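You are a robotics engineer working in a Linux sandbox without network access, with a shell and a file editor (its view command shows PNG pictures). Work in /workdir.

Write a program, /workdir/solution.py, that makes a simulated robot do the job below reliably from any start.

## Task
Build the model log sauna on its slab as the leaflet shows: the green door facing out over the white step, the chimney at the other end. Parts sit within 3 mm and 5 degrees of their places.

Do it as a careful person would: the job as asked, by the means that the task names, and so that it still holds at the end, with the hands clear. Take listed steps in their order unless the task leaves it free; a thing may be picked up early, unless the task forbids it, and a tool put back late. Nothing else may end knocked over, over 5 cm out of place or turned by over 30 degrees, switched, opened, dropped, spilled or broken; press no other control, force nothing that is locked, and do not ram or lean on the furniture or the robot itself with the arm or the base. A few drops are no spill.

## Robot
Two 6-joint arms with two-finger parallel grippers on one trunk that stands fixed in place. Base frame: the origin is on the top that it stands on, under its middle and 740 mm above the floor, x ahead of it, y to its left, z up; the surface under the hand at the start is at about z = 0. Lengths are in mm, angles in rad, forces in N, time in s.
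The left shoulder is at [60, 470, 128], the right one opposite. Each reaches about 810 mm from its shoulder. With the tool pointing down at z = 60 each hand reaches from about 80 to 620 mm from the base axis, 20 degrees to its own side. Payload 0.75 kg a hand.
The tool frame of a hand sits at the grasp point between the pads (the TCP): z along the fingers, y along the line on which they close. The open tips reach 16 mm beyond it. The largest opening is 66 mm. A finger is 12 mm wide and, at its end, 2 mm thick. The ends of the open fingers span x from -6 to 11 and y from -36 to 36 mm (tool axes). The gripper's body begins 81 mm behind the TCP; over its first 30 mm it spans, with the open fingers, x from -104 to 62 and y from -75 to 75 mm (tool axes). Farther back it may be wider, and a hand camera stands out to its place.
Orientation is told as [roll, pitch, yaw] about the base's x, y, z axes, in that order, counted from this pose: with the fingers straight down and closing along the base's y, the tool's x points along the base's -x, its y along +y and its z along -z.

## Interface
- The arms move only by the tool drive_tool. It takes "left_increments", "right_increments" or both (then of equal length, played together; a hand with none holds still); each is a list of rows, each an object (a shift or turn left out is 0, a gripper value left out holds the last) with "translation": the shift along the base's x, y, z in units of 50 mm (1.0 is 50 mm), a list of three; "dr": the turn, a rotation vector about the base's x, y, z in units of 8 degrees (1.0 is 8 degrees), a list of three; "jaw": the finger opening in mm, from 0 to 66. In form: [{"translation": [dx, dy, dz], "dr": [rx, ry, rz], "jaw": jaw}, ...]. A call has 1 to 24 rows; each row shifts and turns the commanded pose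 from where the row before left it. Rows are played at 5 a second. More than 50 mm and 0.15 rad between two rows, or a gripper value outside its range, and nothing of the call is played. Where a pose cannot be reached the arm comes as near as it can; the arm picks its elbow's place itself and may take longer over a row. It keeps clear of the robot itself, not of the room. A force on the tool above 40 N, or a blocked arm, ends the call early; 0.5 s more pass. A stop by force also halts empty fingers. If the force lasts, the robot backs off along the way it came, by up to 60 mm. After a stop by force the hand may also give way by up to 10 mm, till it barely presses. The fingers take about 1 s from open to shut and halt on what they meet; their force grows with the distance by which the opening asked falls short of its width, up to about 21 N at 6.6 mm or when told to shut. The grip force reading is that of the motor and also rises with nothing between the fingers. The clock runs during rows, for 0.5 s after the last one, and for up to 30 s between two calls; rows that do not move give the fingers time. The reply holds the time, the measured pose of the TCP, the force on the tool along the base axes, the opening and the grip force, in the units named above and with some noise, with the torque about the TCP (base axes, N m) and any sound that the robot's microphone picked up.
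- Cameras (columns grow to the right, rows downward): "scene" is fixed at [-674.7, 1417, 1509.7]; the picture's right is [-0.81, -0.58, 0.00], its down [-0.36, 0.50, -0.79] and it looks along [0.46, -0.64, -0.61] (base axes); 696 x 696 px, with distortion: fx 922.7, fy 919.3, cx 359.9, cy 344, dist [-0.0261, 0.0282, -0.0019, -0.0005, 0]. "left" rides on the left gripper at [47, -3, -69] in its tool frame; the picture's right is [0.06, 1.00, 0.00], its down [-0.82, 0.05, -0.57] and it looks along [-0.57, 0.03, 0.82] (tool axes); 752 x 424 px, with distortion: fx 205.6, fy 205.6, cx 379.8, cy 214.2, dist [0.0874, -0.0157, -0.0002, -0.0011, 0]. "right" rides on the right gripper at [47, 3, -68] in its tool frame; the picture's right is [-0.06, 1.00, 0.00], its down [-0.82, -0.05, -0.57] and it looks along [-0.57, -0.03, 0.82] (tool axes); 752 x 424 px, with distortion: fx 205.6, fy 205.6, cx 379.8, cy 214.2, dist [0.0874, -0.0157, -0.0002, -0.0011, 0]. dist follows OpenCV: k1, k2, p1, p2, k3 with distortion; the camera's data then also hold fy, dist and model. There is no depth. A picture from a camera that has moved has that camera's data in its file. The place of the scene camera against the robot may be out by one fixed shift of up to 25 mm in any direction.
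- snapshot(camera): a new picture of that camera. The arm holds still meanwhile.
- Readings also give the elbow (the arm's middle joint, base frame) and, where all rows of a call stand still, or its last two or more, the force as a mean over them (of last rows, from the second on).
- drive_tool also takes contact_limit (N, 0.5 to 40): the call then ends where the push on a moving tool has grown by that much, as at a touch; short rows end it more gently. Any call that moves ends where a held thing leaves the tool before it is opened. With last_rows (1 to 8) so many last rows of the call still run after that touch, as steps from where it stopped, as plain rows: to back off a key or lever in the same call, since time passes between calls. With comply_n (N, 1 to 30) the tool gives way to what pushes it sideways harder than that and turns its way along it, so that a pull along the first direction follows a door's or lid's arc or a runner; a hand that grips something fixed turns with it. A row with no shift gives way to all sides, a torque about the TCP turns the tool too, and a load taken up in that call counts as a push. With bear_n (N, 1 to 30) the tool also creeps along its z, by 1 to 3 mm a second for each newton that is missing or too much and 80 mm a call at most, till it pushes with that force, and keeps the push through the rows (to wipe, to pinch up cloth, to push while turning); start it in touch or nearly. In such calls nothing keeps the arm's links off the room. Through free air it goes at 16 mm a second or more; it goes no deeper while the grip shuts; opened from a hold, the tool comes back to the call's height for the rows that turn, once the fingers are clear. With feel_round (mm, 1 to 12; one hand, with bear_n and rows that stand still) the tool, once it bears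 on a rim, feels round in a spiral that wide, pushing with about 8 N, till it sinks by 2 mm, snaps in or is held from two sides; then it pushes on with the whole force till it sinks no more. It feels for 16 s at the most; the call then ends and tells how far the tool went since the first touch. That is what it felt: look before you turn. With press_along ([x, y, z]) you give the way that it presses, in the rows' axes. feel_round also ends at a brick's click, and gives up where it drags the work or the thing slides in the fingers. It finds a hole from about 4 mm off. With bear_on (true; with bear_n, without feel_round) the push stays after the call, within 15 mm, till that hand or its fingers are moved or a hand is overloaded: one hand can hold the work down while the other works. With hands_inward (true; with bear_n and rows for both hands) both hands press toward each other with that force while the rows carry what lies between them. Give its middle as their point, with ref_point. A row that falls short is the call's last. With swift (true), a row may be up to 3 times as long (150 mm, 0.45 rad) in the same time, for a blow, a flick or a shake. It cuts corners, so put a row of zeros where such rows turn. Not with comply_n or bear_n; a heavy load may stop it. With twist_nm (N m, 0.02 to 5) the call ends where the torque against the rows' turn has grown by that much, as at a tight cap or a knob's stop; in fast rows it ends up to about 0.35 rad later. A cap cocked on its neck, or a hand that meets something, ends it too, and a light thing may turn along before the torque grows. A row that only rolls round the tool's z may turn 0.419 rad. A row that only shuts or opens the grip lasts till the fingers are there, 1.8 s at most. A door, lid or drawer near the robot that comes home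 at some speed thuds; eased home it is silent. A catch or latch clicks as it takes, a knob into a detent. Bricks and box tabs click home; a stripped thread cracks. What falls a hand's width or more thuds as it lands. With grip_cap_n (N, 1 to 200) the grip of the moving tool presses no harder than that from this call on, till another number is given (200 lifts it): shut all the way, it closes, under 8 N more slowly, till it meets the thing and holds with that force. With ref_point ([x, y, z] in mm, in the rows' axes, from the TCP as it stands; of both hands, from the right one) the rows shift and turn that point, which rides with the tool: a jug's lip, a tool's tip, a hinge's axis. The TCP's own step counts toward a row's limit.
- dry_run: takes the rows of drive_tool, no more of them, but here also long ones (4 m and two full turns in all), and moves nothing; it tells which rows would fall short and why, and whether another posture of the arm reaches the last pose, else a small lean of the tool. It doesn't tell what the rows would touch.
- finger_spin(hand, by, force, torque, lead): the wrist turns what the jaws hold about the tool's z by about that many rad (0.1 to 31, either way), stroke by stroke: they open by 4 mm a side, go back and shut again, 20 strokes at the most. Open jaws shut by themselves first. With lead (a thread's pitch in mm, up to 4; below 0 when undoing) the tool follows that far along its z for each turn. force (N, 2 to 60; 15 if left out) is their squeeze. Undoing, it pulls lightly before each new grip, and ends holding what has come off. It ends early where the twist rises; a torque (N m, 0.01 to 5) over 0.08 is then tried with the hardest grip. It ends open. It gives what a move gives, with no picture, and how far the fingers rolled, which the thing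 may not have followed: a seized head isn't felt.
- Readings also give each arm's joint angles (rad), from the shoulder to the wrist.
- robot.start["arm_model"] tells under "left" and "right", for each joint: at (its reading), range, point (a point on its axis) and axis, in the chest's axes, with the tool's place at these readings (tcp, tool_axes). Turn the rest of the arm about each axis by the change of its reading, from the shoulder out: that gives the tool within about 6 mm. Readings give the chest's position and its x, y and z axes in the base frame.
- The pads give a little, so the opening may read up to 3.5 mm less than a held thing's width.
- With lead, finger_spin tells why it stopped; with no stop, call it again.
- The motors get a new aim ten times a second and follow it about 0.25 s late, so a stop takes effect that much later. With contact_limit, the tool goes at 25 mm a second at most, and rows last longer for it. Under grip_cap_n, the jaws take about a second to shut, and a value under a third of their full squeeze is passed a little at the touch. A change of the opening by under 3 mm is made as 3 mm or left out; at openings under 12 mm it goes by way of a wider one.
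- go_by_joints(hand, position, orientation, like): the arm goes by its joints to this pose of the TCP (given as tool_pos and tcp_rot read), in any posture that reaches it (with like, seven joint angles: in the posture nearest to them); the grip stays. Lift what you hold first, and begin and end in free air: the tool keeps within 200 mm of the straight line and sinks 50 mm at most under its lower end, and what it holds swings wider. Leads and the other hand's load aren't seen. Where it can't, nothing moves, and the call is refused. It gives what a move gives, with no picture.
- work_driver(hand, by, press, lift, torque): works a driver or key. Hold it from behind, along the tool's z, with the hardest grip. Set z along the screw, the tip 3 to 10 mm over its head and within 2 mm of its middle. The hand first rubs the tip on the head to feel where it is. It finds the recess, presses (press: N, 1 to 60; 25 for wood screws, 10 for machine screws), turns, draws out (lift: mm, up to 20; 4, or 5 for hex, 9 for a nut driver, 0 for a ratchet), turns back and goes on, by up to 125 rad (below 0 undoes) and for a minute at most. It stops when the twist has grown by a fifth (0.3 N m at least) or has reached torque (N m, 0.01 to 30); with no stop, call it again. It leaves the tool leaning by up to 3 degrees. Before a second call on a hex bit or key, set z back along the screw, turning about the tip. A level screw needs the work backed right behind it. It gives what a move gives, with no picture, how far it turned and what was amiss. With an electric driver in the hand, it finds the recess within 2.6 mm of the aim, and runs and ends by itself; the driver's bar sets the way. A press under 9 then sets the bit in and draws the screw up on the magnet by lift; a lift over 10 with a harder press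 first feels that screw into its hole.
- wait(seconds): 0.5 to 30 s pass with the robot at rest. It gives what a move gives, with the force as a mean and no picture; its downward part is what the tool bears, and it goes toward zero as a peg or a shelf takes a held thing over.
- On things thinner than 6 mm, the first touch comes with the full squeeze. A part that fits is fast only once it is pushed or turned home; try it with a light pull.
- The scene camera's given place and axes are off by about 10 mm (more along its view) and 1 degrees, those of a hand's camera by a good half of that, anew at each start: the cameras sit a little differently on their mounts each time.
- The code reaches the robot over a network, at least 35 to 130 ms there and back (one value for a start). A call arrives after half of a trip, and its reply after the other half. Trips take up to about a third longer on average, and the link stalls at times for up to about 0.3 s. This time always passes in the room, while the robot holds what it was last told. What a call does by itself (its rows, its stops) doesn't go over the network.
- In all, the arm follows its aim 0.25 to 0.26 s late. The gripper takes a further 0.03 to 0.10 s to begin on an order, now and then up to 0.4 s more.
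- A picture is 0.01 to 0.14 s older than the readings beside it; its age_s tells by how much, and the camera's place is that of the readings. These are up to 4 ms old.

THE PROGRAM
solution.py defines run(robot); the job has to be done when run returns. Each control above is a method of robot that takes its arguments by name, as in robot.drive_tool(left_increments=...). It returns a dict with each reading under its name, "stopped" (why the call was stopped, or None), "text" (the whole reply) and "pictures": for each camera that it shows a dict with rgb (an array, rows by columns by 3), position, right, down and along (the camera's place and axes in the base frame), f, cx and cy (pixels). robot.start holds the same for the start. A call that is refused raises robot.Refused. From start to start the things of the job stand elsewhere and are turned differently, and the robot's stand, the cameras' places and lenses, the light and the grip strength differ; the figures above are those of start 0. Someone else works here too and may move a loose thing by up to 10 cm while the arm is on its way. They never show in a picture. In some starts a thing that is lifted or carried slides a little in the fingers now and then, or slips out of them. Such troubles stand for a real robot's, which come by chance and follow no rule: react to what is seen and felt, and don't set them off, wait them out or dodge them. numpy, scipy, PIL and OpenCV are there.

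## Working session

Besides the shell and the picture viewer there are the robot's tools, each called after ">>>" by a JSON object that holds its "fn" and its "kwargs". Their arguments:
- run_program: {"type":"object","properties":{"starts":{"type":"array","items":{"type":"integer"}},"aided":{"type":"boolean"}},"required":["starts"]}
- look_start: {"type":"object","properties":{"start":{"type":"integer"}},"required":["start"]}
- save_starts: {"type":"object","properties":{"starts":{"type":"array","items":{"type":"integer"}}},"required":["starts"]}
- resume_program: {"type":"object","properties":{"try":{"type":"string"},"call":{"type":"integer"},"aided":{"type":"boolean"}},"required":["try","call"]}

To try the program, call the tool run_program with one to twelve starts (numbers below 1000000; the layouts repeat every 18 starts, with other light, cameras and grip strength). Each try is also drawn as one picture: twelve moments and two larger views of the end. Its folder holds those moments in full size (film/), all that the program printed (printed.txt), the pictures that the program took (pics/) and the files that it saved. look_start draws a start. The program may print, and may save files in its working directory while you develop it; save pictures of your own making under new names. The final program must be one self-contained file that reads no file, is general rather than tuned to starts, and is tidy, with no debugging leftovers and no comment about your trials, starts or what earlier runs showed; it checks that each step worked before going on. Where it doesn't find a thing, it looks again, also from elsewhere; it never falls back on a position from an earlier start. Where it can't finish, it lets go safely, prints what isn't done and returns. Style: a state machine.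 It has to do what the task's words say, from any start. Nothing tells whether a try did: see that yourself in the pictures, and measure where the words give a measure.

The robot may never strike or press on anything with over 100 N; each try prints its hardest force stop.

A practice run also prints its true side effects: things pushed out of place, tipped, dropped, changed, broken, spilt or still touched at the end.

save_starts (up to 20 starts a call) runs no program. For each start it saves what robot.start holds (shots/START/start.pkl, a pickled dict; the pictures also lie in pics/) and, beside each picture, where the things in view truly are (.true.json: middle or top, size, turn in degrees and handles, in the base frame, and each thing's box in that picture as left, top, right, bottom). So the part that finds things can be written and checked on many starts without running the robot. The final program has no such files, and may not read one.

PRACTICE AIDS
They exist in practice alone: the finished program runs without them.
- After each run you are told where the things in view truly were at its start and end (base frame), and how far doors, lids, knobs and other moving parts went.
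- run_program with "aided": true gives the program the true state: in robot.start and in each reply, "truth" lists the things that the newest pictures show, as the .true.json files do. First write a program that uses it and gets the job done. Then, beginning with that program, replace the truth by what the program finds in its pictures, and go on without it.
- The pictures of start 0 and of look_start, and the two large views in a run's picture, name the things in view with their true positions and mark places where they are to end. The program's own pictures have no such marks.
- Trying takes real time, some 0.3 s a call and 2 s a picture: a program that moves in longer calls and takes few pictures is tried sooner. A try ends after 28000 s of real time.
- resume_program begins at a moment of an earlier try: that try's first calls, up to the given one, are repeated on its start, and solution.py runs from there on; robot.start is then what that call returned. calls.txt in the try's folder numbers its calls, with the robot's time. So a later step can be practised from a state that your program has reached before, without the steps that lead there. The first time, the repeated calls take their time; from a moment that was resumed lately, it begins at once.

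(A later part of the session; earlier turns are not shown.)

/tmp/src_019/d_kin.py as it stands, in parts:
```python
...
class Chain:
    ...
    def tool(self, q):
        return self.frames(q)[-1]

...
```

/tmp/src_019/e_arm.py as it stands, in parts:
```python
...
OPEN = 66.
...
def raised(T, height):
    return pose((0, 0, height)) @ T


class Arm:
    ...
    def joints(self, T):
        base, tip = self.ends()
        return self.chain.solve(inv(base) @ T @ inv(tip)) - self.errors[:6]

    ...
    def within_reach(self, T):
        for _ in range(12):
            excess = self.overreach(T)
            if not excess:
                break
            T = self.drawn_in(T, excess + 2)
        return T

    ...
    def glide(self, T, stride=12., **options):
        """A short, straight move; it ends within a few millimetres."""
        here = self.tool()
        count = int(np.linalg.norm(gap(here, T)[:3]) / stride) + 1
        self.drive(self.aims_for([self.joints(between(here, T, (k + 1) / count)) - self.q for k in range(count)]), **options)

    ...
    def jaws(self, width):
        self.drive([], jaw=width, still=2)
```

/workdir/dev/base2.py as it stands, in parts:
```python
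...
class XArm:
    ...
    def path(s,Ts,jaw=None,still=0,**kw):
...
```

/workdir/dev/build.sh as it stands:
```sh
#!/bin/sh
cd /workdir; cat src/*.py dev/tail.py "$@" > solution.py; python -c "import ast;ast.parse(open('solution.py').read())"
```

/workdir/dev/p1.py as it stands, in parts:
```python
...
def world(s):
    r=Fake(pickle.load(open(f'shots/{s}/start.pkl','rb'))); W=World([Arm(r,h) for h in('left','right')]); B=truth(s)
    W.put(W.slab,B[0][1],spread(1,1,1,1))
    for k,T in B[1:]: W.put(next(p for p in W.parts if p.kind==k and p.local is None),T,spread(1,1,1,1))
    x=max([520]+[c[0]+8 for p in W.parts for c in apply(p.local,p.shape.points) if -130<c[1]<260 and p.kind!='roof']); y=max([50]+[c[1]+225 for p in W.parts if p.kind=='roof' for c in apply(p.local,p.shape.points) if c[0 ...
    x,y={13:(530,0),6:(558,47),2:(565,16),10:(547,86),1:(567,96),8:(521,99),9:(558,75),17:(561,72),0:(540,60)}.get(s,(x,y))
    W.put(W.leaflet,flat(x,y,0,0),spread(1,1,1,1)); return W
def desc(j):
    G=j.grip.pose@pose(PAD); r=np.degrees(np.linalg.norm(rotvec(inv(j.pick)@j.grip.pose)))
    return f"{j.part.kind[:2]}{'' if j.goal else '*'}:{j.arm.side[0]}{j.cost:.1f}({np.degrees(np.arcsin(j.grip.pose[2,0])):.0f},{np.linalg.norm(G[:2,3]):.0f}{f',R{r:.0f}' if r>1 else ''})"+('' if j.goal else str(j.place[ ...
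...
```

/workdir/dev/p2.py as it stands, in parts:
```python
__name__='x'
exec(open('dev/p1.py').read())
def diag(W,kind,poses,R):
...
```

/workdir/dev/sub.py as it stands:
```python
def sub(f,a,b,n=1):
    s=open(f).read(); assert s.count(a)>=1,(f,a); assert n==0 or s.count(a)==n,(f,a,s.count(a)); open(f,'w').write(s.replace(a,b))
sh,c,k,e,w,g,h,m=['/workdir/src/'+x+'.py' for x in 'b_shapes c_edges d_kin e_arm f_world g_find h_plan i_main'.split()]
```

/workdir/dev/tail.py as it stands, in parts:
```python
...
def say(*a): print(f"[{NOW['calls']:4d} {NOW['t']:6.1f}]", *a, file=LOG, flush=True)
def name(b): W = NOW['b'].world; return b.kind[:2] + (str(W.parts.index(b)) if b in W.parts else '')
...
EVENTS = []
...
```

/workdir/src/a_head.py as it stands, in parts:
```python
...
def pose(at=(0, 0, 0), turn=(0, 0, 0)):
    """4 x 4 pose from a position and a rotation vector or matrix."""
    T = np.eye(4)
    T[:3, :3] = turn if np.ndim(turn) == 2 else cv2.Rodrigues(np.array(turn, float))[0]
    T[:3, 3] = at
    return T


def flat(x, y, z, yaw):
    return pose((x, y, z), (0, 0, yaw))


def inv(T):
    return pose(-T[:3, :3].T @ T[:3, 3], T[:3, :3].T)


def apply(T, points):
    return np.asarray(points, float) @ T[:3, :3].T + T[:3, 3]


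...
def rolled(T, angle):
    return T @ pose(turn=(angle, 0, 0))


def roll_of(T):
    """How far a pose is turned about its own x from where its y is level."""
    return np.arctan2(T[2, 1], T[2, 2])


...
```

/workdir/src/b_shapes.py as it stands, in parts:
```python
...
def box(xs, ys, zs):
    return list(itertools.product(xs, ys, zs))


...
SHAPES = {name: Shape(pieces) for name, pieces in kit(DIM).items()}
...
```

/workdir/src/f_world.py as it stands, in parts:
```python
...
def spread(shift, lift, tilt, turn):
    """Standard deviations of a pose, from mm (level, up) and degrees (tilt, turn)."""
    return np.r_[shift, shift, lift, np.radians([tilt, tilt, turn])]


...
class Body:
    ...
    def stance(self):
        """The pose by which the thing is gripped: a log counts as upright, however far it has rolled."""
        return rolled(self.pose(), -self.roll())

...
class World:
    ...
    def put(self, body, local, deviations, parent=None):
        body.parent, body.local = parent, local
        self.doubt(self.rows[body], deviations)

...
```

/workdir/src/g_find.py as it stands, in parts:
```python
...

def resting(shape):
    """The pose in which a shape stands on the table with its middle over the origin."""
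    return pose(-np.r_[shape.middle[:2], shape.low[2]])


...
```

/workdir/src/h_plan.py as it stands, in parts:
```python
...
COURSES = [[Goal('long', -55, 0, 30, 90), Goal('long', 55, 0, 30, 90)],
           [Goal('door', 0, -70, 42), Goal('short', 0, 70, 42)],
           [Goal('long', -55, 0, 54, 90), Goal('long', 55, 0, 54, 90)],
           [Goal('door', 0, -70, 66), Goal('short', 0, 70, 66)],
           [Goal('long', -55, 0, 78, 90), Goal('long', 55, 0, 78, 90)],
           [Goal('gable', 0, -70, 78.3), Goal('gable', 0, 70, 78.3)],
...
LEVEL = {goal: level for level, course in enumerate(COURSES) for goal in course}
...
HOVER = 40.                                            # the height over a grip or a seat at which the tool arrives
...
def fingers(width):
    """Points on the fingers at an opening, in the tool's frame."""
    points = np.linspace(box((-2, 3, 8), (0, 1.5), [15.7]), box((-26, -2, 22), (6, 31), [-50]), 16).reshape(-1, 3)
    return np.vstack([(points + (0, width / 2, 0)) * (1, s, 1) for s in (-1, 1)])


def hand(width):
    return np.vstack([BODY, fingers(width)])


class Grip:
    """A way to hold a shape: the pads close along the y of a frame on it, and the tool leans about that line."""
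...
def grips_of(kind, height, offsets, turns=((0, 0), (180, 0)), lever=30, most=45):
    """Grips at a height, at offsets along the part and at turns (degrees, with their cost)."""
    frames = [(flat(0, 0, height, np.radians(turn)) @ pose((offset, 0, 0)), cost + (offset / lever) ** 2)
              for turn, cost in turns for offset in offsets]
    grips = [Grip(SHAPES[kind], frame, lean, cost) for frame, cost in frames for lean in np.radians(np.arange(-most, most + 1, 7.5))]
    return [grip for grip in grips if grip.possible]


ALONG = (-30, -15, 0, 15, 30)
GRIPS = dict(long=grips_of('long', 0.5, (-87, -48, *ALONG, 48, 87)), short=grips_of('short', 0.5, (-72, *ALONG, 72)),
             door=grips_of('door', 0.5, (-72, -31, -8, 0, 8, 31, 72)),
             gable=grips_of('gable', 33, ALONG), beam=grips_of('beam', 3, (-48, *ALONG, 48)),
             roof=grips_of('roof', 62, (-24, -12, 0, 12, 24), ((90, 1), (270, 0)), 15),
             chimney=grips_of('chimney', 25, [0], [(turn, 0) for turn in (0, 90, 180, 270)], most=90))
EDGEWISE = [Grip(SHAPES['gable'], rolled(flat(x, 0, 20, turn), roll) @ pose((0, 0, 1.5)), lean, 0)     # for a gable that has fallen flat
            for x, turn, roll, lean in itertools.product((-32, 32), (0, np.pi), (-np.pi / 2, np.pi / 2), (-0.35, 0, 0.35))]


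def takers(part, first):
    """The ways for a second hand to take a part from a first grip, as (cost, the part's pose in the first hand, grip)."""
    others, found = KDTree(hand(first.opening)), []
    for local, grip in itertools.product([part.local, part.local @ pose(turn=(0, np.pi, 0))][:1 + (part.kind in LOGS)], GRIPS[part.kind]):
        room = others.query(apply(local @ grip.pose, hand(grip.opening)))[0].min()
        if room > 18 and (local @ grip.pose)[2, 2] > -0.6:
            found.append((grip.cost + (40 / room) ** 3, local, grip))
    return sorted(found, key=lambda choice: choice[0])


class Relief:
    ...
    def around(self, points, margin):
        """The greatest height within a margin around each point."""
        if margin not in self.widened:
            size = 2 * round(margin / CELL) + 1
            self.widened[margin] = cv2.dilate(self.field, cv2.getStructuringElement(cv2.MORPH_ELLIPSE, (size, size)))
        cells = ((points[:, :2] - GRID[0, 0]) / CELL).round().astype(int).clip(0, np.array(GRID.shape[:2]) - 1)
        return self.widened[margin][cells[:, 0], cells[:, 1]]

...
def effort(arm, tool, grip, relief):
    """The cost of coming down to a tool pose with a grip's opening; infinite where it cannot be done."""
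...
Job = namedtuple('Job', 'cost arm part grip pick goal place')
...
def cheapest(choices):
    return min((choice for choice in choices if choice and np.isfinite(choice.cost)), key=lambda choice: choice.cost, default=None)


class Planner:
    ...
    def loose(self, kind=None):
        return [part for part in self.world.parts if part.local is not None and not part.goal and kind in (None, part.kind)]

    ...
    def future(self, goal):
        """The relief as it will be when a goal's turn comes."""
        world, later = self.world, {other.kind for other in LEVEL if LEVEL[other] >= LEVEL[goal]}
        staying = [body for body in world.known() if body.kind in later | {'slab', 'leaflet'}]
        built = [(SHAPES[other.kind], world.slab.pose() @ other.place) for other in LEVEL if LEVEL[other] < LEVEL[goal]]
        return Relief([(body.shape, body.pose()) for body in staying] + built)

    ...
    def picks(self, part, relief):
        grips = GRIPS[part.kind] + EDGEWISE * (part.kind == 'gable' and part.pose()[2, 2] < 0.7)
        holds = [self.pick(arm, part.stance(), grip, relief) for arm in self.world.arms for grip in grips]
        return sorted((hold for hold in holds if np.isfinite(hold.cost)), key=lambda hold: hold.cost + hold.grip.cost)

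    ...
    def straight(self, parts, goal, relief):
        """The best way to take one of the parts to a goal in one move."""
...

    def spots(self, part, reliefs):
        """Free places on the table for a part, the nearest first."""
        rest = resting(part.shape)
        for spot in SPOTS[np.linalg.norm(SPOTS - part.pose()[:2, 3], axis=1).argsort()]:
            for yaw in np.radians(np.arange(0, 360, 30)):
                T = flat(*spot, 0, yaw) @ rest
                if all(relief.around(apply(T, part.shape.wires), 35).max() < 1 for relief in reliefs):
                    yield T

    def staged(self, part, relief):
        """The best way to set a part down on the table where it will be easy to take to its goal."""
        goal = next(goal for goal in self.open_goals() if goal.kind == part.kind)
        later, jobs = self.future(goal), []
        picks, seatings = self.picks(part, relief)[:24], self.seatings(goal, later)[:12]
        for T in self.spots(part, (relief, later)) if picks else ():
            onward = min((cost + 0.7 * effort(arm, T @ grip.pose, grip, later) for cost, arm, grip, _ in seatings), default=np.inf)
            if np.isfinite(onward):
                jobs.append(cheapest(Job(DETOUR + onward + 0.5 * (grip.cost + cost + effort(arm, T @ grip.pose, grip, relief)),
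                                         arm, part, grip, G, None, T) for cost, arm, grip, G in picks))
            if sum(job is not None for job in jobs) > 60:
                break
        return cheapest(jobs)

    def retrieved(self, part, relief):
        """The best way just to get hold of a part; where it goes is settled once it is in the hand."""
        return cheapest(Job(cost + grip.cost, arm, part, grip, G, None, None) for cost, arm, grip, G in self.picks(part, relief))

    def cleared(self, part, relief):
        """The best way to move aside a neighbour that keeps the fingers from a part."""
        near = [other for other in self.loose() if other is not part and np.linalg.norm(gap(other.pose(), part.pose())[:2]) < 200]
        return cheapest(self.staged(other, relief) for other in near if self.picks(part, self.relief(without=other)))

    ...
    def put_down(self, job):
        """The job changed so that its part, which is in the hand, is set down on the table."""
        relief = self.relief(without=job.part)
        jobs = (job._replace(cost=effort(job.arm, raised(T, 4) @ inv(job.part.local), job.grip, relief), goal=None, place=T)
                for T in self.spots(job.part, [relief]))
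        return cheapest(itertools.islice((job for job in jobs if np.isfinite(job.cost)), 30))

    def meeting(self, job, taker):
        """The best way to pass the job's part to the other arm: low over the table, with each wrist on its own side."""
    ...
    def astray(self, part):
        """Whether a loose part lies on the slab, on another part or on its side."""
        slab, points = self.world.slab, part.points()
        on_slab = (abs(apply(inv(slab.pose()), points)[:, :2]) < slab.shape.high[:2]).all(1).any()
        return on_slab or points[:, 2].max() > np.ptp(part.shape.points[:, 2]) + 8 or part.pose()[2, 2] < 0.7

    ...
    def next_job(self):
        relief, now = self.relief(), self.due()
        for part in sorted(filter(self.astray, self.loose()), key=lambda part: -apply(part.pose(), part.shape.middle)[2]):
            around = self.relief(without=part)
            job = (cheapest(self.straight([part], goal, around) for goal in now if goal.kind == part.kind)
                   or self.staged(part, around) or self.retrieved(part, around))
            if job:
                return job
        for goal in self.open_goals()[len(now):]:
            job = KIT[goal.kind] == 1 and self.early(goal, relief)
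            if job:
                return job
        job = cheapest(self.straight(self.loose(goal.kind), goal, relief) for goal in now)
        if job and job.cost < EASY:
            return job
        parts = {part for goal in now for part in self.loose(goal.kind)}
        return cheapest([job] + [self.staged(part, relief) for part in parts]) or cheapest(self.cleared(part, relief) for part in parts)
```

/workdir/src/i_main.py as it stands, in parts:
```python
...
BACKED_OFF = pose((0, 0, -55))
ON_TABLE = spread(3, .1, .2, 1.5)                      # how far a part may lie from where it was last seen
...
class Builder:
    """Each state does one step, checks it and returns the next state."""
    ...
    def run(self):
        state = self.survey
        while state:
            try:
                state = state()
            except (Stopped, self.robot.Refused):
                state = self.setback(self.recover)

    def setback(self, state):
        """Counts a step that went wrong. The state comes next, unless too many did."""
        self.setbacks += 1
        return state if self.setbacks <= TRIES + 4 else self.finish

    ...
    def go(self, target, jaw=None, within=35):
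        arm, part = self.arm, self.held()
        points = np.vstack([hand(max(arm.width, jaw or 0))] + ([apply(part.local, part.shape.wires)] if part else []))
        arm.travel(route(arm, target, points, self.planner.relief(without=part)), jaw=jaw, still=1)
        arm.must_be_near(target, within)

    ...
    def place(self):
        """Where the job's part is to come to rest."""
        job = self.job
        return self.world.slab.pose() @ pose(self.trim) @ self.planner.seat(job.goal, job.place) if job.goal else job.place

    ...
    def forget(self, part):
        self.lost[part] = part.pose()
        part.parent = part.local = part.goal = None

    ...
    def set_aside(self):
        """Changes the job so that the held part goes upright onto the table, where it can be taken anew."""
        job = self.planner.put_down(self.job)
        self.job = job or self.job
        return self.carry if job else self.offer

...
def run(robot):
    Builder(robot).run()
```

```bash
cd /workdir && export OMP_NUM_THREADS=1 OPENBLAS_NUM_THREADS=1; python - <<'EOF'
exec(open('dev/sub.py').read())
sub(h,'''        grips = GRIPS[part.kind] + EDGEWISE * (part.kind == 'gable' and part.pose()[2, 2] < 0.7)
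        holds = [self.pick(arm, part.stance(), grip, relief) for arm in self.world.arms for grip in grips]
''','''        holds = [self.pick(arm, part.stance(), grip, relief) for arm in self.world.arms for grip in GRIPS[part.kind]]
''')
sub(h,'''    def retrieved(self, part, relief):
        """The best way just to get hold of a part; where it goes is settled once it is in the hand."""
        return cheapest(Job(cost + grip.cost, arm, part, grip, G, None, None) for cost, arm, grip, G in self.picks(part, relief))
''','''    def retrieved(self, part):
        """The best way just to get hold of a part, if need be with one finger slipping in close along its side."""
        relief, jobs = self.relief(without=part), []
        for grip, shift in itertools.product(GRIPS[part.kind] + EDGEWISE * (part.kind == 'gable'), (-10, -7, -4, 0, 4, 7, 10)):
            pick = grip.pose @ pose((0, shift, 0))
            tips = apply(part.stance() @ pick, grip.fingers)
            brushing = sum((relief.around(tips, margin) + 1 - tips[:, 2]).clip(0).mean() for margin in (0, 2.5, 5))
            jobs += [Job(grip.cost + (shift / 4) ** 2 + 40 * brushing + effort(arm, raised(part.stance() @ pick, 15), grip, relief),
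                         arm, part, grip, pick, None, None) for arm in self.world.arms if tips[:, 2].min() > 0]
        return cheapest(jobs)
''')
sub(h,'''            job = (cheapest(self.straight([part], goal, around) for goal in now if goal.kind == part.kind)
                   or self.staged(part, around) or self.retrieved(part, around))
''','''            job = (cheapest(self.straight([part], goal, around) for goal in now if goal.kind == part.kind)
                   or self.staged(part, around) or self.retrieved(part))
''')
sub(h,'''        return cheapest([job] + [self.staged(part, relief) for part in parts]) or cheapest(self.cleared(part, relief) for part in parts)''',
'''        return (cheapest([job] + [self.staged(part, relief) for part in parts])
                or cheapest(self.cleared(part, relief) for part in parts) or cheapest(map(self.retrieved, parts)))''')
EOF
cat > /tmp/t2.py <<'EOF'
__name__='x'
exec(open('dev/p1.py').read())
def gd(g): return f"at {g.frame[:3,3]} lean {np.degrees(np.arcsin(g.pose[2,0] if abs(g.frame[2,2])>.5 else (inv(g.frame)@g.pose)[2,0])):.0f} w {g.width:.1f}"
W=world(3); P=Planner(W); L,R=W.arms
for kind in ('long','short','door','beam'):
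    p=next(p for p in W.parts if p.kind==kind); old=p.local; out=[]
    for g in GRIPS[kind][::5]:
        p.local=rolled(inv(g.pose),np.pi/2); t=takers(p,g); out.append(round(t[0][0],1) if t else None)
    print(kind,out); p.local=old
p=next(p for p in W.parts if p.kind=='gable'); old=p.local
for g in EDGEWISE[:12]:
    p.local=inv(g.pose); t=takers(p,g); print(gd(g),'->',t and (round(t[0][0],1),gd(t[0][2])))
p.local=old
for kind,arm in (('long',L),('short',R),('door',L),('beam',R),('gable',L)):
    p=next(p for p in W.parts if p.kind==kind); old=p.local
    T=rolled(flat(200,170*arm.sign,0,.5),np.pi/2); p.local=raised(T,-apply(T,p.shape.points)[:,2].min())
    t0=time.time(); j=P.retrieved(p); t1=time.time()
    q=round(roll_of(inv(p.stance())@p.pose())/(np.pi/2)); p.parent,p.local=j.arm,rolled(inv(j.grip.pose),q*np.pi/2)
    print(kind,j.arm.side,round(j.cost,1),gd(j.grip),'put_down',P.put_down(j),round(t1-t0),round(time.time()-t1)); t1=time.time()
    o=L if j.arm is R else R; x=P.meeting(j,o); B=x.tool@x.local@x.grip.pose
    print('  meet',round(x.cost,1),(x.tool@x.local)[:3,3],gd(x.grip),'z',x.tool[:3,2],B[:3,2],'q',j.arm.joints(x.tool),o.joints(B),round(time.time()-t1))
    p.parent,p.local=None,old
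p=next(p for p in W.parts if p.kind=='long'); old=p.local
for g in (0,3,6,10,14):
    p.local=W.slab.pose()@flat(-89.6-10-g,0,11.7,np.pi/2); j=P.retrieved(p); print(g,j and (j.arm.side,round(j.cost,1),gd(j.grip),(inv(j.grip.pose)@j.pick)[1,3].round(),(inv(W.slab.pose())@p.pose()@j.pick)[:3,3]))
p.local=old
p=next(p for p in W.parts if p.kind=='chimney')
for yaw in (0,1,2,3,4,5):
    T=rolled(flat(220,150,0,yaw),np.pi/2-.05); p.local=raised(T,-apply(T,p.shape.points)[:,2].min()); r=P.relief(without=p)
    j=P.staged(p,r); j2=P.straight([p],COURSES[-1][0],P.future(COURSES[-1][0])); j3=P.retrieved(p); print('chimney',yaw,j and desc(j),j2 and desc(j2),j3 and gd(j3.grip))
EOF
python /tmp/t2.py
```

```text
{'long': 200, 'short': 164, 'door': 155, 'gable': 128, 'beam': 168, 'roof': 117, 'chimney': 100}
long [np.float64(0.4), np.float64(0.8), np.float64(11.6), np.float64(1.5), np.float64(11.0), np.float64(2.1), np.float64(10.0), np.float64(3.0), np.float64(7.3), np.float64(4.2), np.float64(4.4), np.float64(6.4), np.float64(5.9), np.float64(2.7), np.float64(7.5), np.float64(1.9), np.float64(7.3), np.float64(1.2), np.float64(4.5), np.float64(0.8), np.float64(0.4), np.float64(0.8), np.float64(11.6), np.float64(1.5), np.float64(11.0), np.float64(2.1), np.float64(10.0), np.float64(3.0), np.float64(7.3), np.float64(4.2), np.float64(4.4), np.float64(6.4), np.float64(5.9), np.float64(2.7), np.float64(7.5), np.float64(1.9), np.float64(7.3), np.float64(1.2), np.float64(4.5), np.float64(0.8)]
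short [np.float64(0.5), np.float64(1.1), None, np.float64(2.4), np.float64(7.8), np.float64(2.7), np.float64(8.1), np.float64(6.7), np.float64(7.0), np.float64(5.7), np.float64(7.2), np.float64(2.7), np.float64(7.9), np.float64(3.2), np.float64(1.8), np.float64(2.2), np.float64(0.5), np.float64(0.7), np.float64(9.2), np.float64(1.9), np.float64(5.3), np.float64(2.6), np.float64(4.6), np.float64(6.7), np.float64(6.4), np.float64(6.9), np.float64(6.7), np.float64(4.0), np.float64(2.6), np.float64(7.8), np.float64(1.9), np.float64(4.4), np.float64(0.8)]
door [np.float64(0.5), np.float64(1.1), None, np.float64(2.4), np.float64(3.4), np.float64(6.3), np.float64(6.5), np.float64(6.4), np.float64(6.5), np.float64(6.5), np.float64(4.8), np.float64(3.4), np.float64(3.2), np.float64(1.8), np.float64(2.3), np.float64(0.5), np.float64(0.5), np.float64(8.8), np.float64(1.9), np.float64(5.2), np.float64(3.8), np.float64(7.8), np.float64(6.4), np.float64(7.0), np.float64(5.4), np.float64(6.9), np.float64(3.6), np.float64(9.0), np.float64(2.1), np.float64(7.1), np.float64(1.0)]
beam [np.float64(0.9), np.float64(1.8), None, np.float64(2.3), None, np.float64(2.9), np.float64(5.5), np.float64(7.2), np.float64(5.4), np.float64(4.0), np.float64(8.9), np.float64(3.0), None, np.float64(3.9), np.float64(1.7), np.float64(6.2), np.float64(1.1), np.float64(1.0), np.float64(2.3), np.float64(1.7), np.float64(2.6), None, np.float64(3.1), np.float64(8.3), np.float64(4.1), np.float64(6.3), np.float64(4.0), np.float64(10.5), np.float64(2.8), None, np.float64(2.7), np.float64(1.7), np.float64(4.2), np.float64(1.0)]
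at [-32.     1.5   21.62] lean -20 w 43.2 -> (np.float64(2.0), 'at [30.  0. 33.] lean 15 w 20.0')
at [-32.     1.5   21.62] lean 0 w 43.2 -> (np.float64(2.8), 'at [30.  0. 33.] lean 22 w 20.0')
at [-32.     1.5   21.62] lean 20 w 43.2 -> []
at [-32.    -1.5   21.62] lean -20 w 43.2 -> (np.float64(2.0), 'at [30.  0. 33.] lean 15 w 20.0')
at [-32.    -1.5   21.62] lean 0 w 43.2 -> (np.float64(2.8), 'at [30.  0. 33.] lean 22 w 20.0')
at [-32.    -1.5   21.62] lean 20 w 43.2 -> []
at [-32.    -1.5   21.62] lean -20 w 43.2 -> []
at [-32.    -1.5   21.62] lean 0 w 43.2 -> (np.float64(3.1), 'at [30. -0. 33.] lean -15 w 20.0')
at [-32.    -1.5   21.62] lean 20 w 43.2 -> (np.float64(1.7), 'at [15.  0. 33.] lean 15 w 20.0')
at [-32.     1.5   21.62] lean -20 w 43.2 -> []
at [-32.     1.5   21.62] lean 0 w 43.2 -> (np.float64(3.1), 'at [30. -0. 33.] lean -15 w 20.0')
at [-32.     1.5   21.62] lean 20 w 43.2 -> (np.float64(1.7), 'at [15.  0. 33.] lean 15 w 20.0')
long left 0.0 at [0.  0.  0.5] lean 0 w 20.0 put_down None 4 1
  meet 7.8 [200. 160. 110.] at [48.   0.   0.5] lean 38 w 20.0 z [-0.28 -0.71 -0.65] [-0.28  0.71 -0.65] q [ 0.69 -0.12  2.36  1.11  0.94 -0.52] [1.09 0.67 1.17 0.85 0.86 0.83] 12
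short right 5.8 at [-72.    0.    0.5] lean 0 w 20.0 put_down None 2 1
  meet 3.5 [260.  160.  133.4] at [-15.    0.    0.5] lean -22 w 20.0 z [-0.28  0.71 -0.65] [-0.28 -0.71 -0.65] q [1.18 0.57 1.25 0.81 0.81 0.53] [ 0.53 -0.    2.14  1.    1.1  -2.96] 11
door left 1.1 at [31.   0.   0.5] lean 0 w 20.0 put_down None 2 1
  meet 6.5 [ 200.  -160.   133.4] at [31.  -0.   0.5] lean -30 w 20.0 z [-0.28 -0.71 -0.65] [-0.28  0.71 -0.65] q [ 1.23  0.56  1.28  0.81  0.75 -2.72] [ 0.6  -0.13  2.28  1.02  1.05 -2.95] 11
beam right 2.6 at [-48.   0.   3.] lean 0 w 14.0 put_down None 1 1
  meet 4.2 [260.  160.  133.4] at [-15.   0.   3.] lean 30 w 14.0 z [-0.28  0.71 -0.65] [-0.28 -0.71 -0.65] q [1.14 0.61 1.19 0.82 0.85 0.38] [0.52 0.   2.13 0.99 1.12 0.18] 12
gable left 1.5 at [-32.     1.5   21.62] lean 20 w 43.2 put_down None 1 1
  meet 3.7 [200.  160.  133.4] at [15.  0. 33.] lean 15 w 20.0 z [-0.26 -0.74 -0.62] [-0.26  0.74 -0.62] q [ 0.75 -0.32  2.37  1.05  0.97 -3.04] [1.13 0.54 1.29 0.87 0.8  1.18] 13
0 ('left', np.float64(94.3), 'at [0.  0.  0.5] lean -7 w 20.0', np.float64(10.0), array([-109.6 ,    1.93,   20.52]))
3 ('left', np.float64(56.9), 'at [0.  0.  0.5] lean -7 w 20.0', np.float64(10.0), array([-112.6 ,    1.93,   20.52]))
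6 ('left', np.float64(19.6), 'at [0.  0.  0.5] lean -7 w 20.0', np.float64(-10.0), array([-115.6 ,   -1.93,   20.52]))
10 ('left', np.float64(7.1), 'at [0.  0.  0.5] lean 0 w 20.0', np.float64(-10.0), array([-119.6,   -3. ,   20.2]))
14 ('left', np.float64(3.1), 'at [0.  0.  0.5] lean 0 w 20.0', np.float64(-7.0), array([-120.6,   -3. ,   20.2]))
chimney 0 None None None
chimney 1 None None at [ 0.  0. 25.] lean -68 w 20.0
chimney 2 None ch:l4.0(45,0) at [ 0.  0. 25.] lean -53 w 20.0
chimney 3 ch*:l5.9(-53,0)[ 140. -240.] ch:l4.3(45,0) at [ 0.  0. 25.] lean 53 w 20.0
chimney 4 None ch:l3.8(45,0) at [ 0.  0. 25.] lean -75 w 20.0
chimney 5 None ch:l4.8(45,0) at [ 0.  0. 25.] lean 60 w 20.0
```

```bash
cd /workdir && python - <<'EOF'
import cv2
a=cv2.imread('start0/pics/000_scene.png'); print(a.shape)
import glob
print(glob.glob('runs/019_start211/film/*')[:14])
b=cv2.resize(a[150:450,150:550],None,fx=3,fy=3,interpolation=cv2.INTER_CUBIC); cv2.imwrite('v/a.png',b)
EOF
```

```text
(696, 696, 3)
['runs/019_start211/film/04_164s.png', 'runs/019_start211/film/09_559s.png', 'runs/019_start211/film/03_99s.png', 'runs/019_start211/film/08_450s.png', 'runs/019_start211/film/11_890s.png', 'runs/019_start211/film/05_207s.png', 'runs/019_start211/film/00_0s.png', 'runs/019_start211/film/02_68s.png', 'runs/019_start211/film/10_778s.png', 'runs/019_start211/film/07_364s.png', 'runs/019_start211/film/01_27s.png', 'runs/019_start211/film/06_295s.png']
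```

View /workdir/v/a.png

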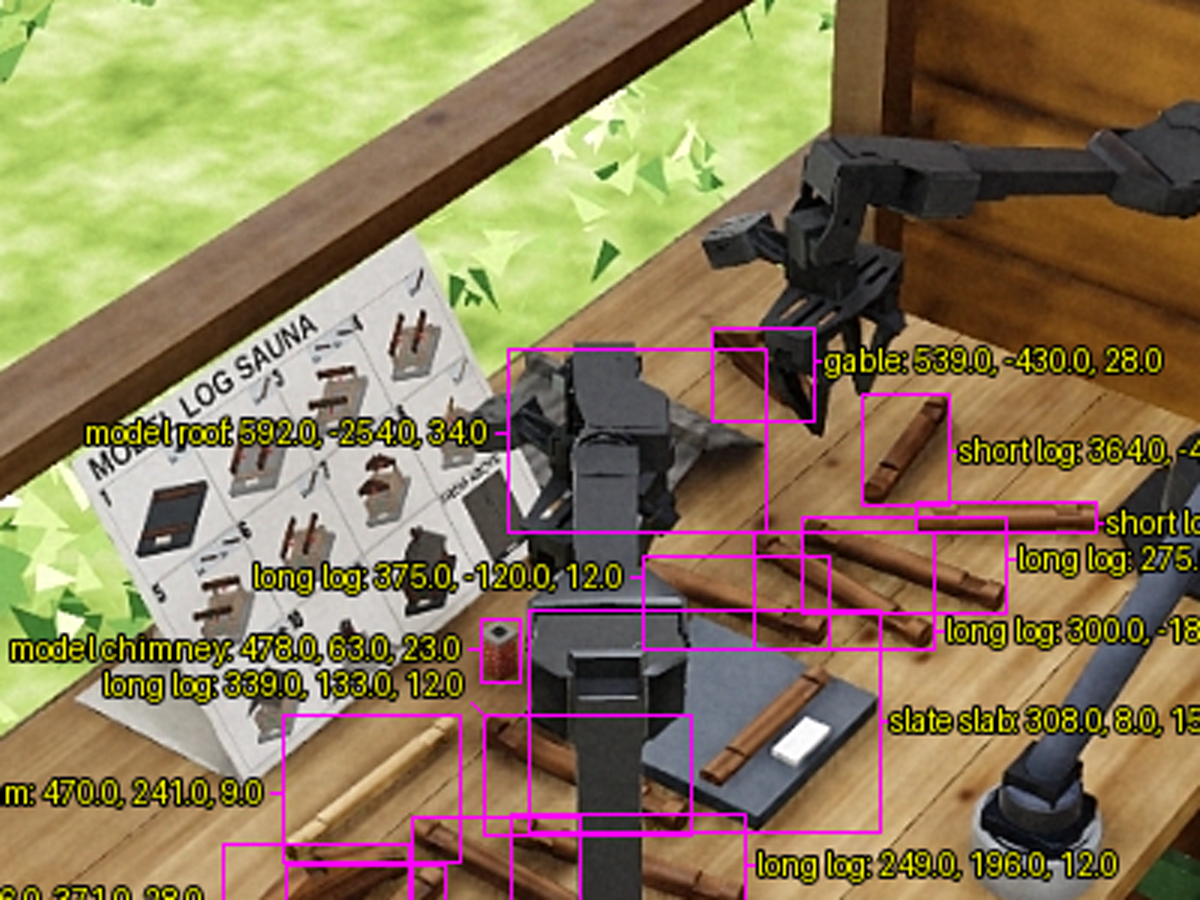

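```bash
cd /workdir && export OMP_NUM_THREADS=1 OPENBLAS_NUM_THREADS=1; python - <<'EOF'
exec(open('dev/sub.py').read())
sub(h,"found.append((grip.cost + (40 / room) ** 3, local, grip))","found.append((grip.cost + (55 / room) ** 3, local, grip))")
EOF
cat > /tmp/t3.py <<'EOF'
__name__='x'
exec(open('dev/p1.py').read())
def gd(g): return f"{g.frame[0,3]:.0f}/{np.degrees(np.arcsin((inv(g.frame)@g.pose)[2,0])):.0f}"
W=world(3); P=Planner(W); L,R=W.arms
D=np.array(box(np.arange(-40,63,6),np.arange(-75,76,6),np.arange(-81,-131,-6))+box(np.arange(-104,-40,6),np.arange(-35,36,7),np.arange(-81,-131,-6))+box([64,70,77],(-21,-10,0,10,21),(-57,-66,-76)))
def dense(w): return np.vstack([D,fingers(w)])
for kind in ('long','short','door','beam'):
    p=next(p for p in W.parts if p.kind==kind); old=p.local; out=[]
    for g in [g for g in GRIPS[kind][:len(GRIPS[kind])//2] if g.cost<2.2][::2]:
        p.local=rolled(inv(g.pose),np.pi/2); t=takers(p,g)
        if t:
            c,l,x=t[0]; out.append(f"{gd(g)}>{gd(x)}:{KDTree(dense(g.opening)).query(apply(l@x.pose,dense(x.opening)))[0].min():.0f}")
        else: out.append(gd(g)+' None')
    print(kind,*out); p.local=old
p=next(p for p in W.parts if p.kind=='gable')
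for g in EDGEWISE[:12]:
    p.local=inv(g.pose); t=takers(p,g)
    if t: c,l,x=t[0]; print(f"{gd(g)}>{gd(x)}:{KDTree(dense(g.opening)).query(apply(l@x.pose,dense(x.opening)))[0].min():.0f}",end=' ')
    else: print(gd(g),None,end=' ')
EOF
python /tmp/t3.py
```

```text
{'long': 200, 'short': 164, 'door': 155, 'gable': 128, 'beam': 168, 'roof': 117, 'chimney': 100}
long -30/-30>-30/15:47 -30/-15>30/-22:43 -30/0>30/30:36 -30/15>-87/-30:46 -30/30>87/15:45 -15/-22>48/22:51 -15/-7>48/30:45 -15/7>87/30:41 -15/22>-87/-22:58 -15/38>-87/-7:54 0/-22>48/22:38 0/-7>48/30:32 0/7>48/38:35 0/22>-48/22:39 0/38>-48/15:38 15/-30>87/-15:57 15/-15>87/-22:55 15/0>48/-38:29 15/15>48/-30:48 15/30>-48/-15:49 30/-30>87/15:46 30/-15>-87/22:42 30/0>48/30:32 30/15>-30/-30:47 30/30>-30/-15:46
short -30/-30>-30/15:47 -30/-15>30/-22:43 -30/0>30/30:36 -30/15>72/22:33 -30/30>-72/15:33 -15/-30>-30/15:35 -15/-15>30/22:32 -15/0>72/-22:45 -15/15>-72/-30:46 -15/30>72/15:45 0/-30>72/-15:57 0/-15>72/-22:55 0/0>72/30:42 0/15>-72/-22:48 0/30>-72/-15:57 15/-30>-72/15:46 15/-15>-72/22:42 15/0>-72/30:35 15/15>30/22:36 15/30>-30/15:36 30/-30>72/22:34 30/-15>-72/38:20 30/0>30/-38:28 30/15>-30/-30:47 30/30>-30/-15:46
door -31/-30>31/15:47 -31/-15>31/-22:45 -31/0>31/30:37 -31/15>72/22:32 -8/-30>-72/-15:65 -8/-15>72/-22:63 -8/0>-72/-22:43 -8/15>72/-30:48 -8/30>72/-15:50 0/-30>-72/-15:57 0/-15>72/-22:55 0/0>-72/30:42 0/15>72/-22:49 0/30>72/-15:57 8/-30>-72/-15:50 8/-15>72/-22:47 8/0>-72/30:39 8/15>31/30:32 8/30>72/-15:65 31/-22>-72/22:31 31/-7>-72/30:31 31/7>-31/30:39 31/22>-31/-22:50
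beam -30/-30>30/15:49 -30/-15>30/22:46 -30/0>30/30:39 -30/15>-48/-15:23 -30/30 None -15/-30>48/15:51 -15/-15>48/22:48 -15/0>48/30:40 -15/15>-48/30:24 -15/30>-48/30:26 0/-38>48/15:37 0/-22>48/22:37 0/-7>48/30:32 0/7>48/30:36 0/22>-48/15:38 0/38>48/15:38 15/-30>48/30:24 15/-15>48/38:22 15/0>48/-38:34 15/15>-48/-30:51 15/30>48/15:51 30/-30 None 30/-15>48/45:17 30/0>30/38:34 30/15>30/-22:45 30/30>-30/15:49
-32/-20>30/22:51 -32/0>30/30:40 -32/20 None -32/-20>30/22:51 -32/0>30/30:40 -32/20 None -32/-20 None -32/0>30/22:34 -32/20>30/22:53 -32/-20 None -32/0>30/22:34 -32/20>30/22:53 
```

```bash
cd /workdir && export OMP_NUM_THREADS=1 OPENBLAS_NUM_THREADS=1; python - <<'EOF'
exec(open('dev/sub.py').read())
sub(g,'''def resting(shape):
    """The pose in which a shape stands on the table with its middle over the origin."""
    return pose(-np.r_[shape.middle[:2], shape.low[2]])
''','''def resting(shape, turn=(0, 0, 0)):
    """The pose in which a shape rests on the table with its middle over the origin."""
    T = pose(turn=turn) @ pose(-shape.middle)
    return raised(T, -apply(T, shape.points)[:, 2].min())
''')
sub(h,"beam=grips_of('beam', 3, (-48, *ALONG, 48))","beam=grips_of('beam', 3, (-87, -48, *ALONG, 48, 87))")
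sub(h,'''EDGEWISE = [Grip(SHAPES['gable'], rolled(flat(x, 0, 20, turn), roll) @ pose((0, 0, 1.5)), lean, 0)     # for a gable that has fallen flat
            for x, turn, roll, lean in itertools.product((-32, 32), (0, np.pi), (-np.pi / 2, np.pi / 2), (-0.35, 0, 0.35))]
''','''EDGEWISE = [Grip(SHAPES['gable'], rolled(flat(0, 0, 20, turn), roll) @ pose((32 * s, 0, 1.5)), lean * s, 0)     # for a gable that lies flat
            for s, turn, roll, lean in itertools.product((-1, 1), (0, np.pi), (-np.pi / 2, np.pi / 2), (0, 0.35))]
''')
sub(h,'''    def spots(self, part, reliefs):
        """Free places on the table for a part, the nearest first."""
        rest = resting(part.shape)
''','''    def spots(self, part, reliefs, turn=(0, 0, 0)):
        """Free places on the table for a part, the nearest first."""
        rest = resting(part.shape, turn)
''')
sub(h,'''    def staged(self, part, relief):
        """The best way to set a part down on the table where it will be easy to take to its goal."""
''','''    def staged(self, part, relief, turn=(0, 0, 0)):
        """The best way to set a part down on the table, upright or with a turn, where it will be easy to take to its goal."""
''')
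sub(h,"self.spots(part, (relief, later)) if picks","self.spots(part, (relief, later), turn) if picks")
sub(h,'''        """Whether a loose part lies on the slab, on another part or on its side."""''','''        """Whether a loose part lies on the slab or on another part."""''')
sub(h," + 8 or part.pose()[2, 2] < 0.7"," + 8")
sub(h,'''        return (cheapest([job] + [self.staged(part, relief) for part in parts])
                or cheapest(self.cleared(part, relief) for part in parts) or cheapest(map(self.retrieved, parts)))''',
'''        return (cheapest([job] + [self.staged(part, relief) for part in parts]) or cheapest(self.cleared(part, relief) for part in parts)
                or cheapest(self.staged(part, relief, part.stance()[:3, :3]) for part in parts) or cheapest(map(self.retrieved, parts)))''')
EOF
python /tmp/t3.py | tail -2; cat > /tmp/t4.py <<'EOF'
__name__='x'
exec(open('dev/p1.py').read())
W=world(3); P=Planner(W)
for goal in list(LEVEL)[:-1]:
    p=P.loose(goal.kind)[0]; W.put(p,goal.place,spread(1,1,1,1),W.slab); p.goal=goal
p=P.loose()[0]
for yaw in (0,1,2,3,4,5):
    W.put(p,flat(220,230,0,yaw)@resting(p.shape,(np.pi/2-.05,0,0)),ON_TABLE if 0 else spread(1,1,1,1)); p.goal=None; out=[]; t=time.time()
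    for _ in range(3):
        j=P.next_job(); out.append(j and (j.place is not None and desc(j)))
        if not j or j.goal or j.place is None: break
        p.local=j.place
    print(yaw,out,round(time.time()-t))
EOF
python /tmp/t4.py
```

```text
beam -30/-30>30/15:49 -30/-15>30/22:46 -30/0>30/30:39 -30/15>87/22:43 -30/30>-87/15:46 -15/-30>48/15:51 -15/-15>48/22:48 -15/0>48/30:40 -15/15>-87/-22:51 -15/30>-87/-15:58 0/-38>48/15:37 0/-22>48/22:37 0/-7>48/30:32 0/7>48/30:36 0/22>-48/15:38 0/38>48/15:38 15/-30>-87/15:56 15/-15>87/-22:56 15/0>48/-38:34 15/15>-48/-30:51 15/30>48/15:51 30/-30>87/15:46 30/-15>87/22:43 30/0>30/38:34 30/15>30/-22:45 30/30>-30/15:49
-32/0>30/30:40 -32/-20>30/22:51 -32/0>30/30:40 -32/-20>30/22:51 32/0>-30/30:40 32/-20>-30/22:51 32/0>-30/30:40 32/-20>-30/22:51 32/0>-30/22:34 32/20>-30/22:53 32/0>-30/22:34 32/20>-30/22:53 {'long': 200, 'short': 164, 'door': 155, 'gable': 128, 'beam': 214, 'roof': 117, 'chimney': 100}
0 ['ch:l3.4(45,0)'] 1
1 ['ch:l4.3(45,0)'] 1
2 ['ch:l4.1(45,0)'] 1
3 ['ch:l4.4(45,0)'] 1
4 ['ch:l4.1(45,0)'] 1
5 ['ch:l3.6(45,0)'] 1
```

```bash
cd /workdir && cat > dev/ex11.py <<'EOF'

# practice only: lets chosen parts fall, to exercise the recovery
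_carry = Builder.carry
def _accident(self):
    part, job = self.job.part, self.job
    todo = PLAN.get(part.kind)
    if not (todo and job.goal) or self.setbacks: return _carry(self)
    how = todo.pop(0)
    if how is None: return _carry(self)
    relief = self.planner.relief(without=part); say('ACCIDENT', name(part), how); EVENTS.append(f"ACC-{name(part)}@{NOW['calls']}")
    if how == 'side':
        c = []
        for T in itertools.islice(self.planner.spots(part, [relief]), 150):
            for s in (1, -1):
                tool = raised(T @ pose(part.shape.middle) @ pose(turn=(s * 1.2, 0, 0)) @ pose(-part.shape.middle), 62) @ inv(part.local)
                c.append((effort(self.arm, tool, job.grip, relief) - relief.around(apply(T, part.shape.wires), 60).max() * -.1, len(c), tool))
        self.go(min(c)[2]); self.arm.jaws(OPEN); self.forget(part); self.arm.glide(self.arm.tool() @ BACKED_OFF)
    else:
        self.go(self.arm.within_reach(raised(pose((*how[:2], 0)) @ self.place() @ flat(0, 0, 0, how[2]) @ inv(part.local), HOVER))); self.arm.jaws(OPEN); self.forget(part)
    return self.setback(self.recover)
_accident.__name__ = 'carry'; Builder.carry = _accident
def MAIN(b):
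    global PLAN
    PLAN = PLANS(b); b.run()
EOF
cat > /tmp/plan.py <<'EOF'
def PLANS(b): return dict(long=['side'], door=['side'], short=[None, 'side'], gable=['side'], beam=['side'], chimney=['side'])
EOF
dev/build.sh dev/ex11.py /tmp/plan.py && cd /tmp/imp && python -c "import sys; sys.path.insert(0,'/workdir'); import solution"
```

```text
(no output)
```

>>> {"fn": "run_program", "kwargs": {"starts": [219]}}

```text
start 219: the program ran to its end; ended at 2964 s after 1239 calls; force stops 0; side effects: model gable1 is still touched; picture: runs/021_start219/film.png
truly, at the start (base frame, mm): slate slab middle [308.0, -30.0, 15.0], turned -88.0 degrees; long log middle [256.0, 130.0, 12.0], turned -12.0 degrees; long log middle [263.0, -154.0, 12.0], turned 2.0 degrees; door log middle [159.0, 342.0, 12.0], turned -3.0 degrees; short log middle [247.0, -380.0, 12.0], turned 113.0 degrees; long log middle [373.0, 206.0, 12.0], turned 7.0 degrees; long log middle [322.0, -206.0, 12.0], turned -4.0 degrees; door log middle [299.0, 388.0, 12.0], turned -95.0 degrees; short log middle [359.0, -461.0, 12.0], turned 90.0 degrees; long log middle [360.0, 263.0, 12.0], turned 1.0 degrees; long log middle [347.0, -253.0, 12.0], turned -3.0 degrees; gable middle [418.0, 380.0, 28.0], turned -85.0 degrees; gable middle [420.0, -370.0, 28.0], turned -88.0 degrees; ridge beam middle [512.0, 241.0, 9.0], turned 102.0 degrees; model roof middle [590.0, -302.0, 34.0], turned -71.0 degrees; model chimney middle [504.0, 82.0, 23.0], turned -152.0 degrees
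truly, at the end (base frame, mm): slate slab middle [319.0, 28.0, 15.0], turned -87.0 degrees; long log middle [325.0, 83.0, 30.0], turned 3.0 degrees; long log middle [333.0, 15.0, 97.0], turned 36.0 degrees; door log middle [255.0, -3.0, 77.0], turned -78.0 degrees; short log middle [392.0, 32.0, 74.0], turned -78.0 degrees; long log middle [312.0, 68.0, 63.0], turned 15.0 degrees; long log middle [330.0, -26.0, 33.0], turned 3.0 degrees; door log middle [255.0, -3.0, 53.0], turned 102.0 degrees; short log middle [392.0, 32.0, 50.0], turned 102.0 degrees; long log middle [333.0, -100.0, 10.0], turned 2.0 degrees; long log middle [336.0, -39.0, 64.0], turned 15.0 degrees; gable middle [462.0, -98.0, 19.0], turned -111.0 degrees; gable middle [163.0, -484.0, 316.0], turned 175.0 degrees; ridge beam middle [324.0, -41.0, 91.0], turned 15.0 degrees; model roof middle [590.0, -302.0, 34.0], turned -71.0 degrees; model chimney middle [504.0, 82.0, 23.0], turned -152.0 degrees
Not placed: beam, roof, chimney
real 5602 cpu 1146 sim 2964 calls 1239 pics 279 ACC-lo2@76 recover@79 search@81 search@99 ACC-do7@235 recover@239 search@241 search@259 set_aside@282 offer@282 set_aside@301 ACC-sh8@405 recover@409 search@411 search@427 set_aside@448 offer@448 set_aside@468 search@557 set_aside@583 offer@583 set_aside@604 ACC-ga11@701 recover@705 search@707 ACC-be12@775 recover@779 search@781 search@798 set_aside@821 offer@821 recover@829 set_aside@836 offer@836 recover@844 set_aside@852 offer@852 recover@862 set_aside@871 offer@871 set_aside@888 offer@888 set_aside@907 offer@907 recover@914 set_aside@921 offer@921 recover@928 set_aside@935 offer@935 set_aside@952 offer@952 set_aside@971 recover@993 set_aside@995 search@1043 rummage@1055 inspect@1120 inspect@1132 inspect@1146 inspect@1158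 rummage@1158 inspect@1221 inspect@1234 recover@1235
```

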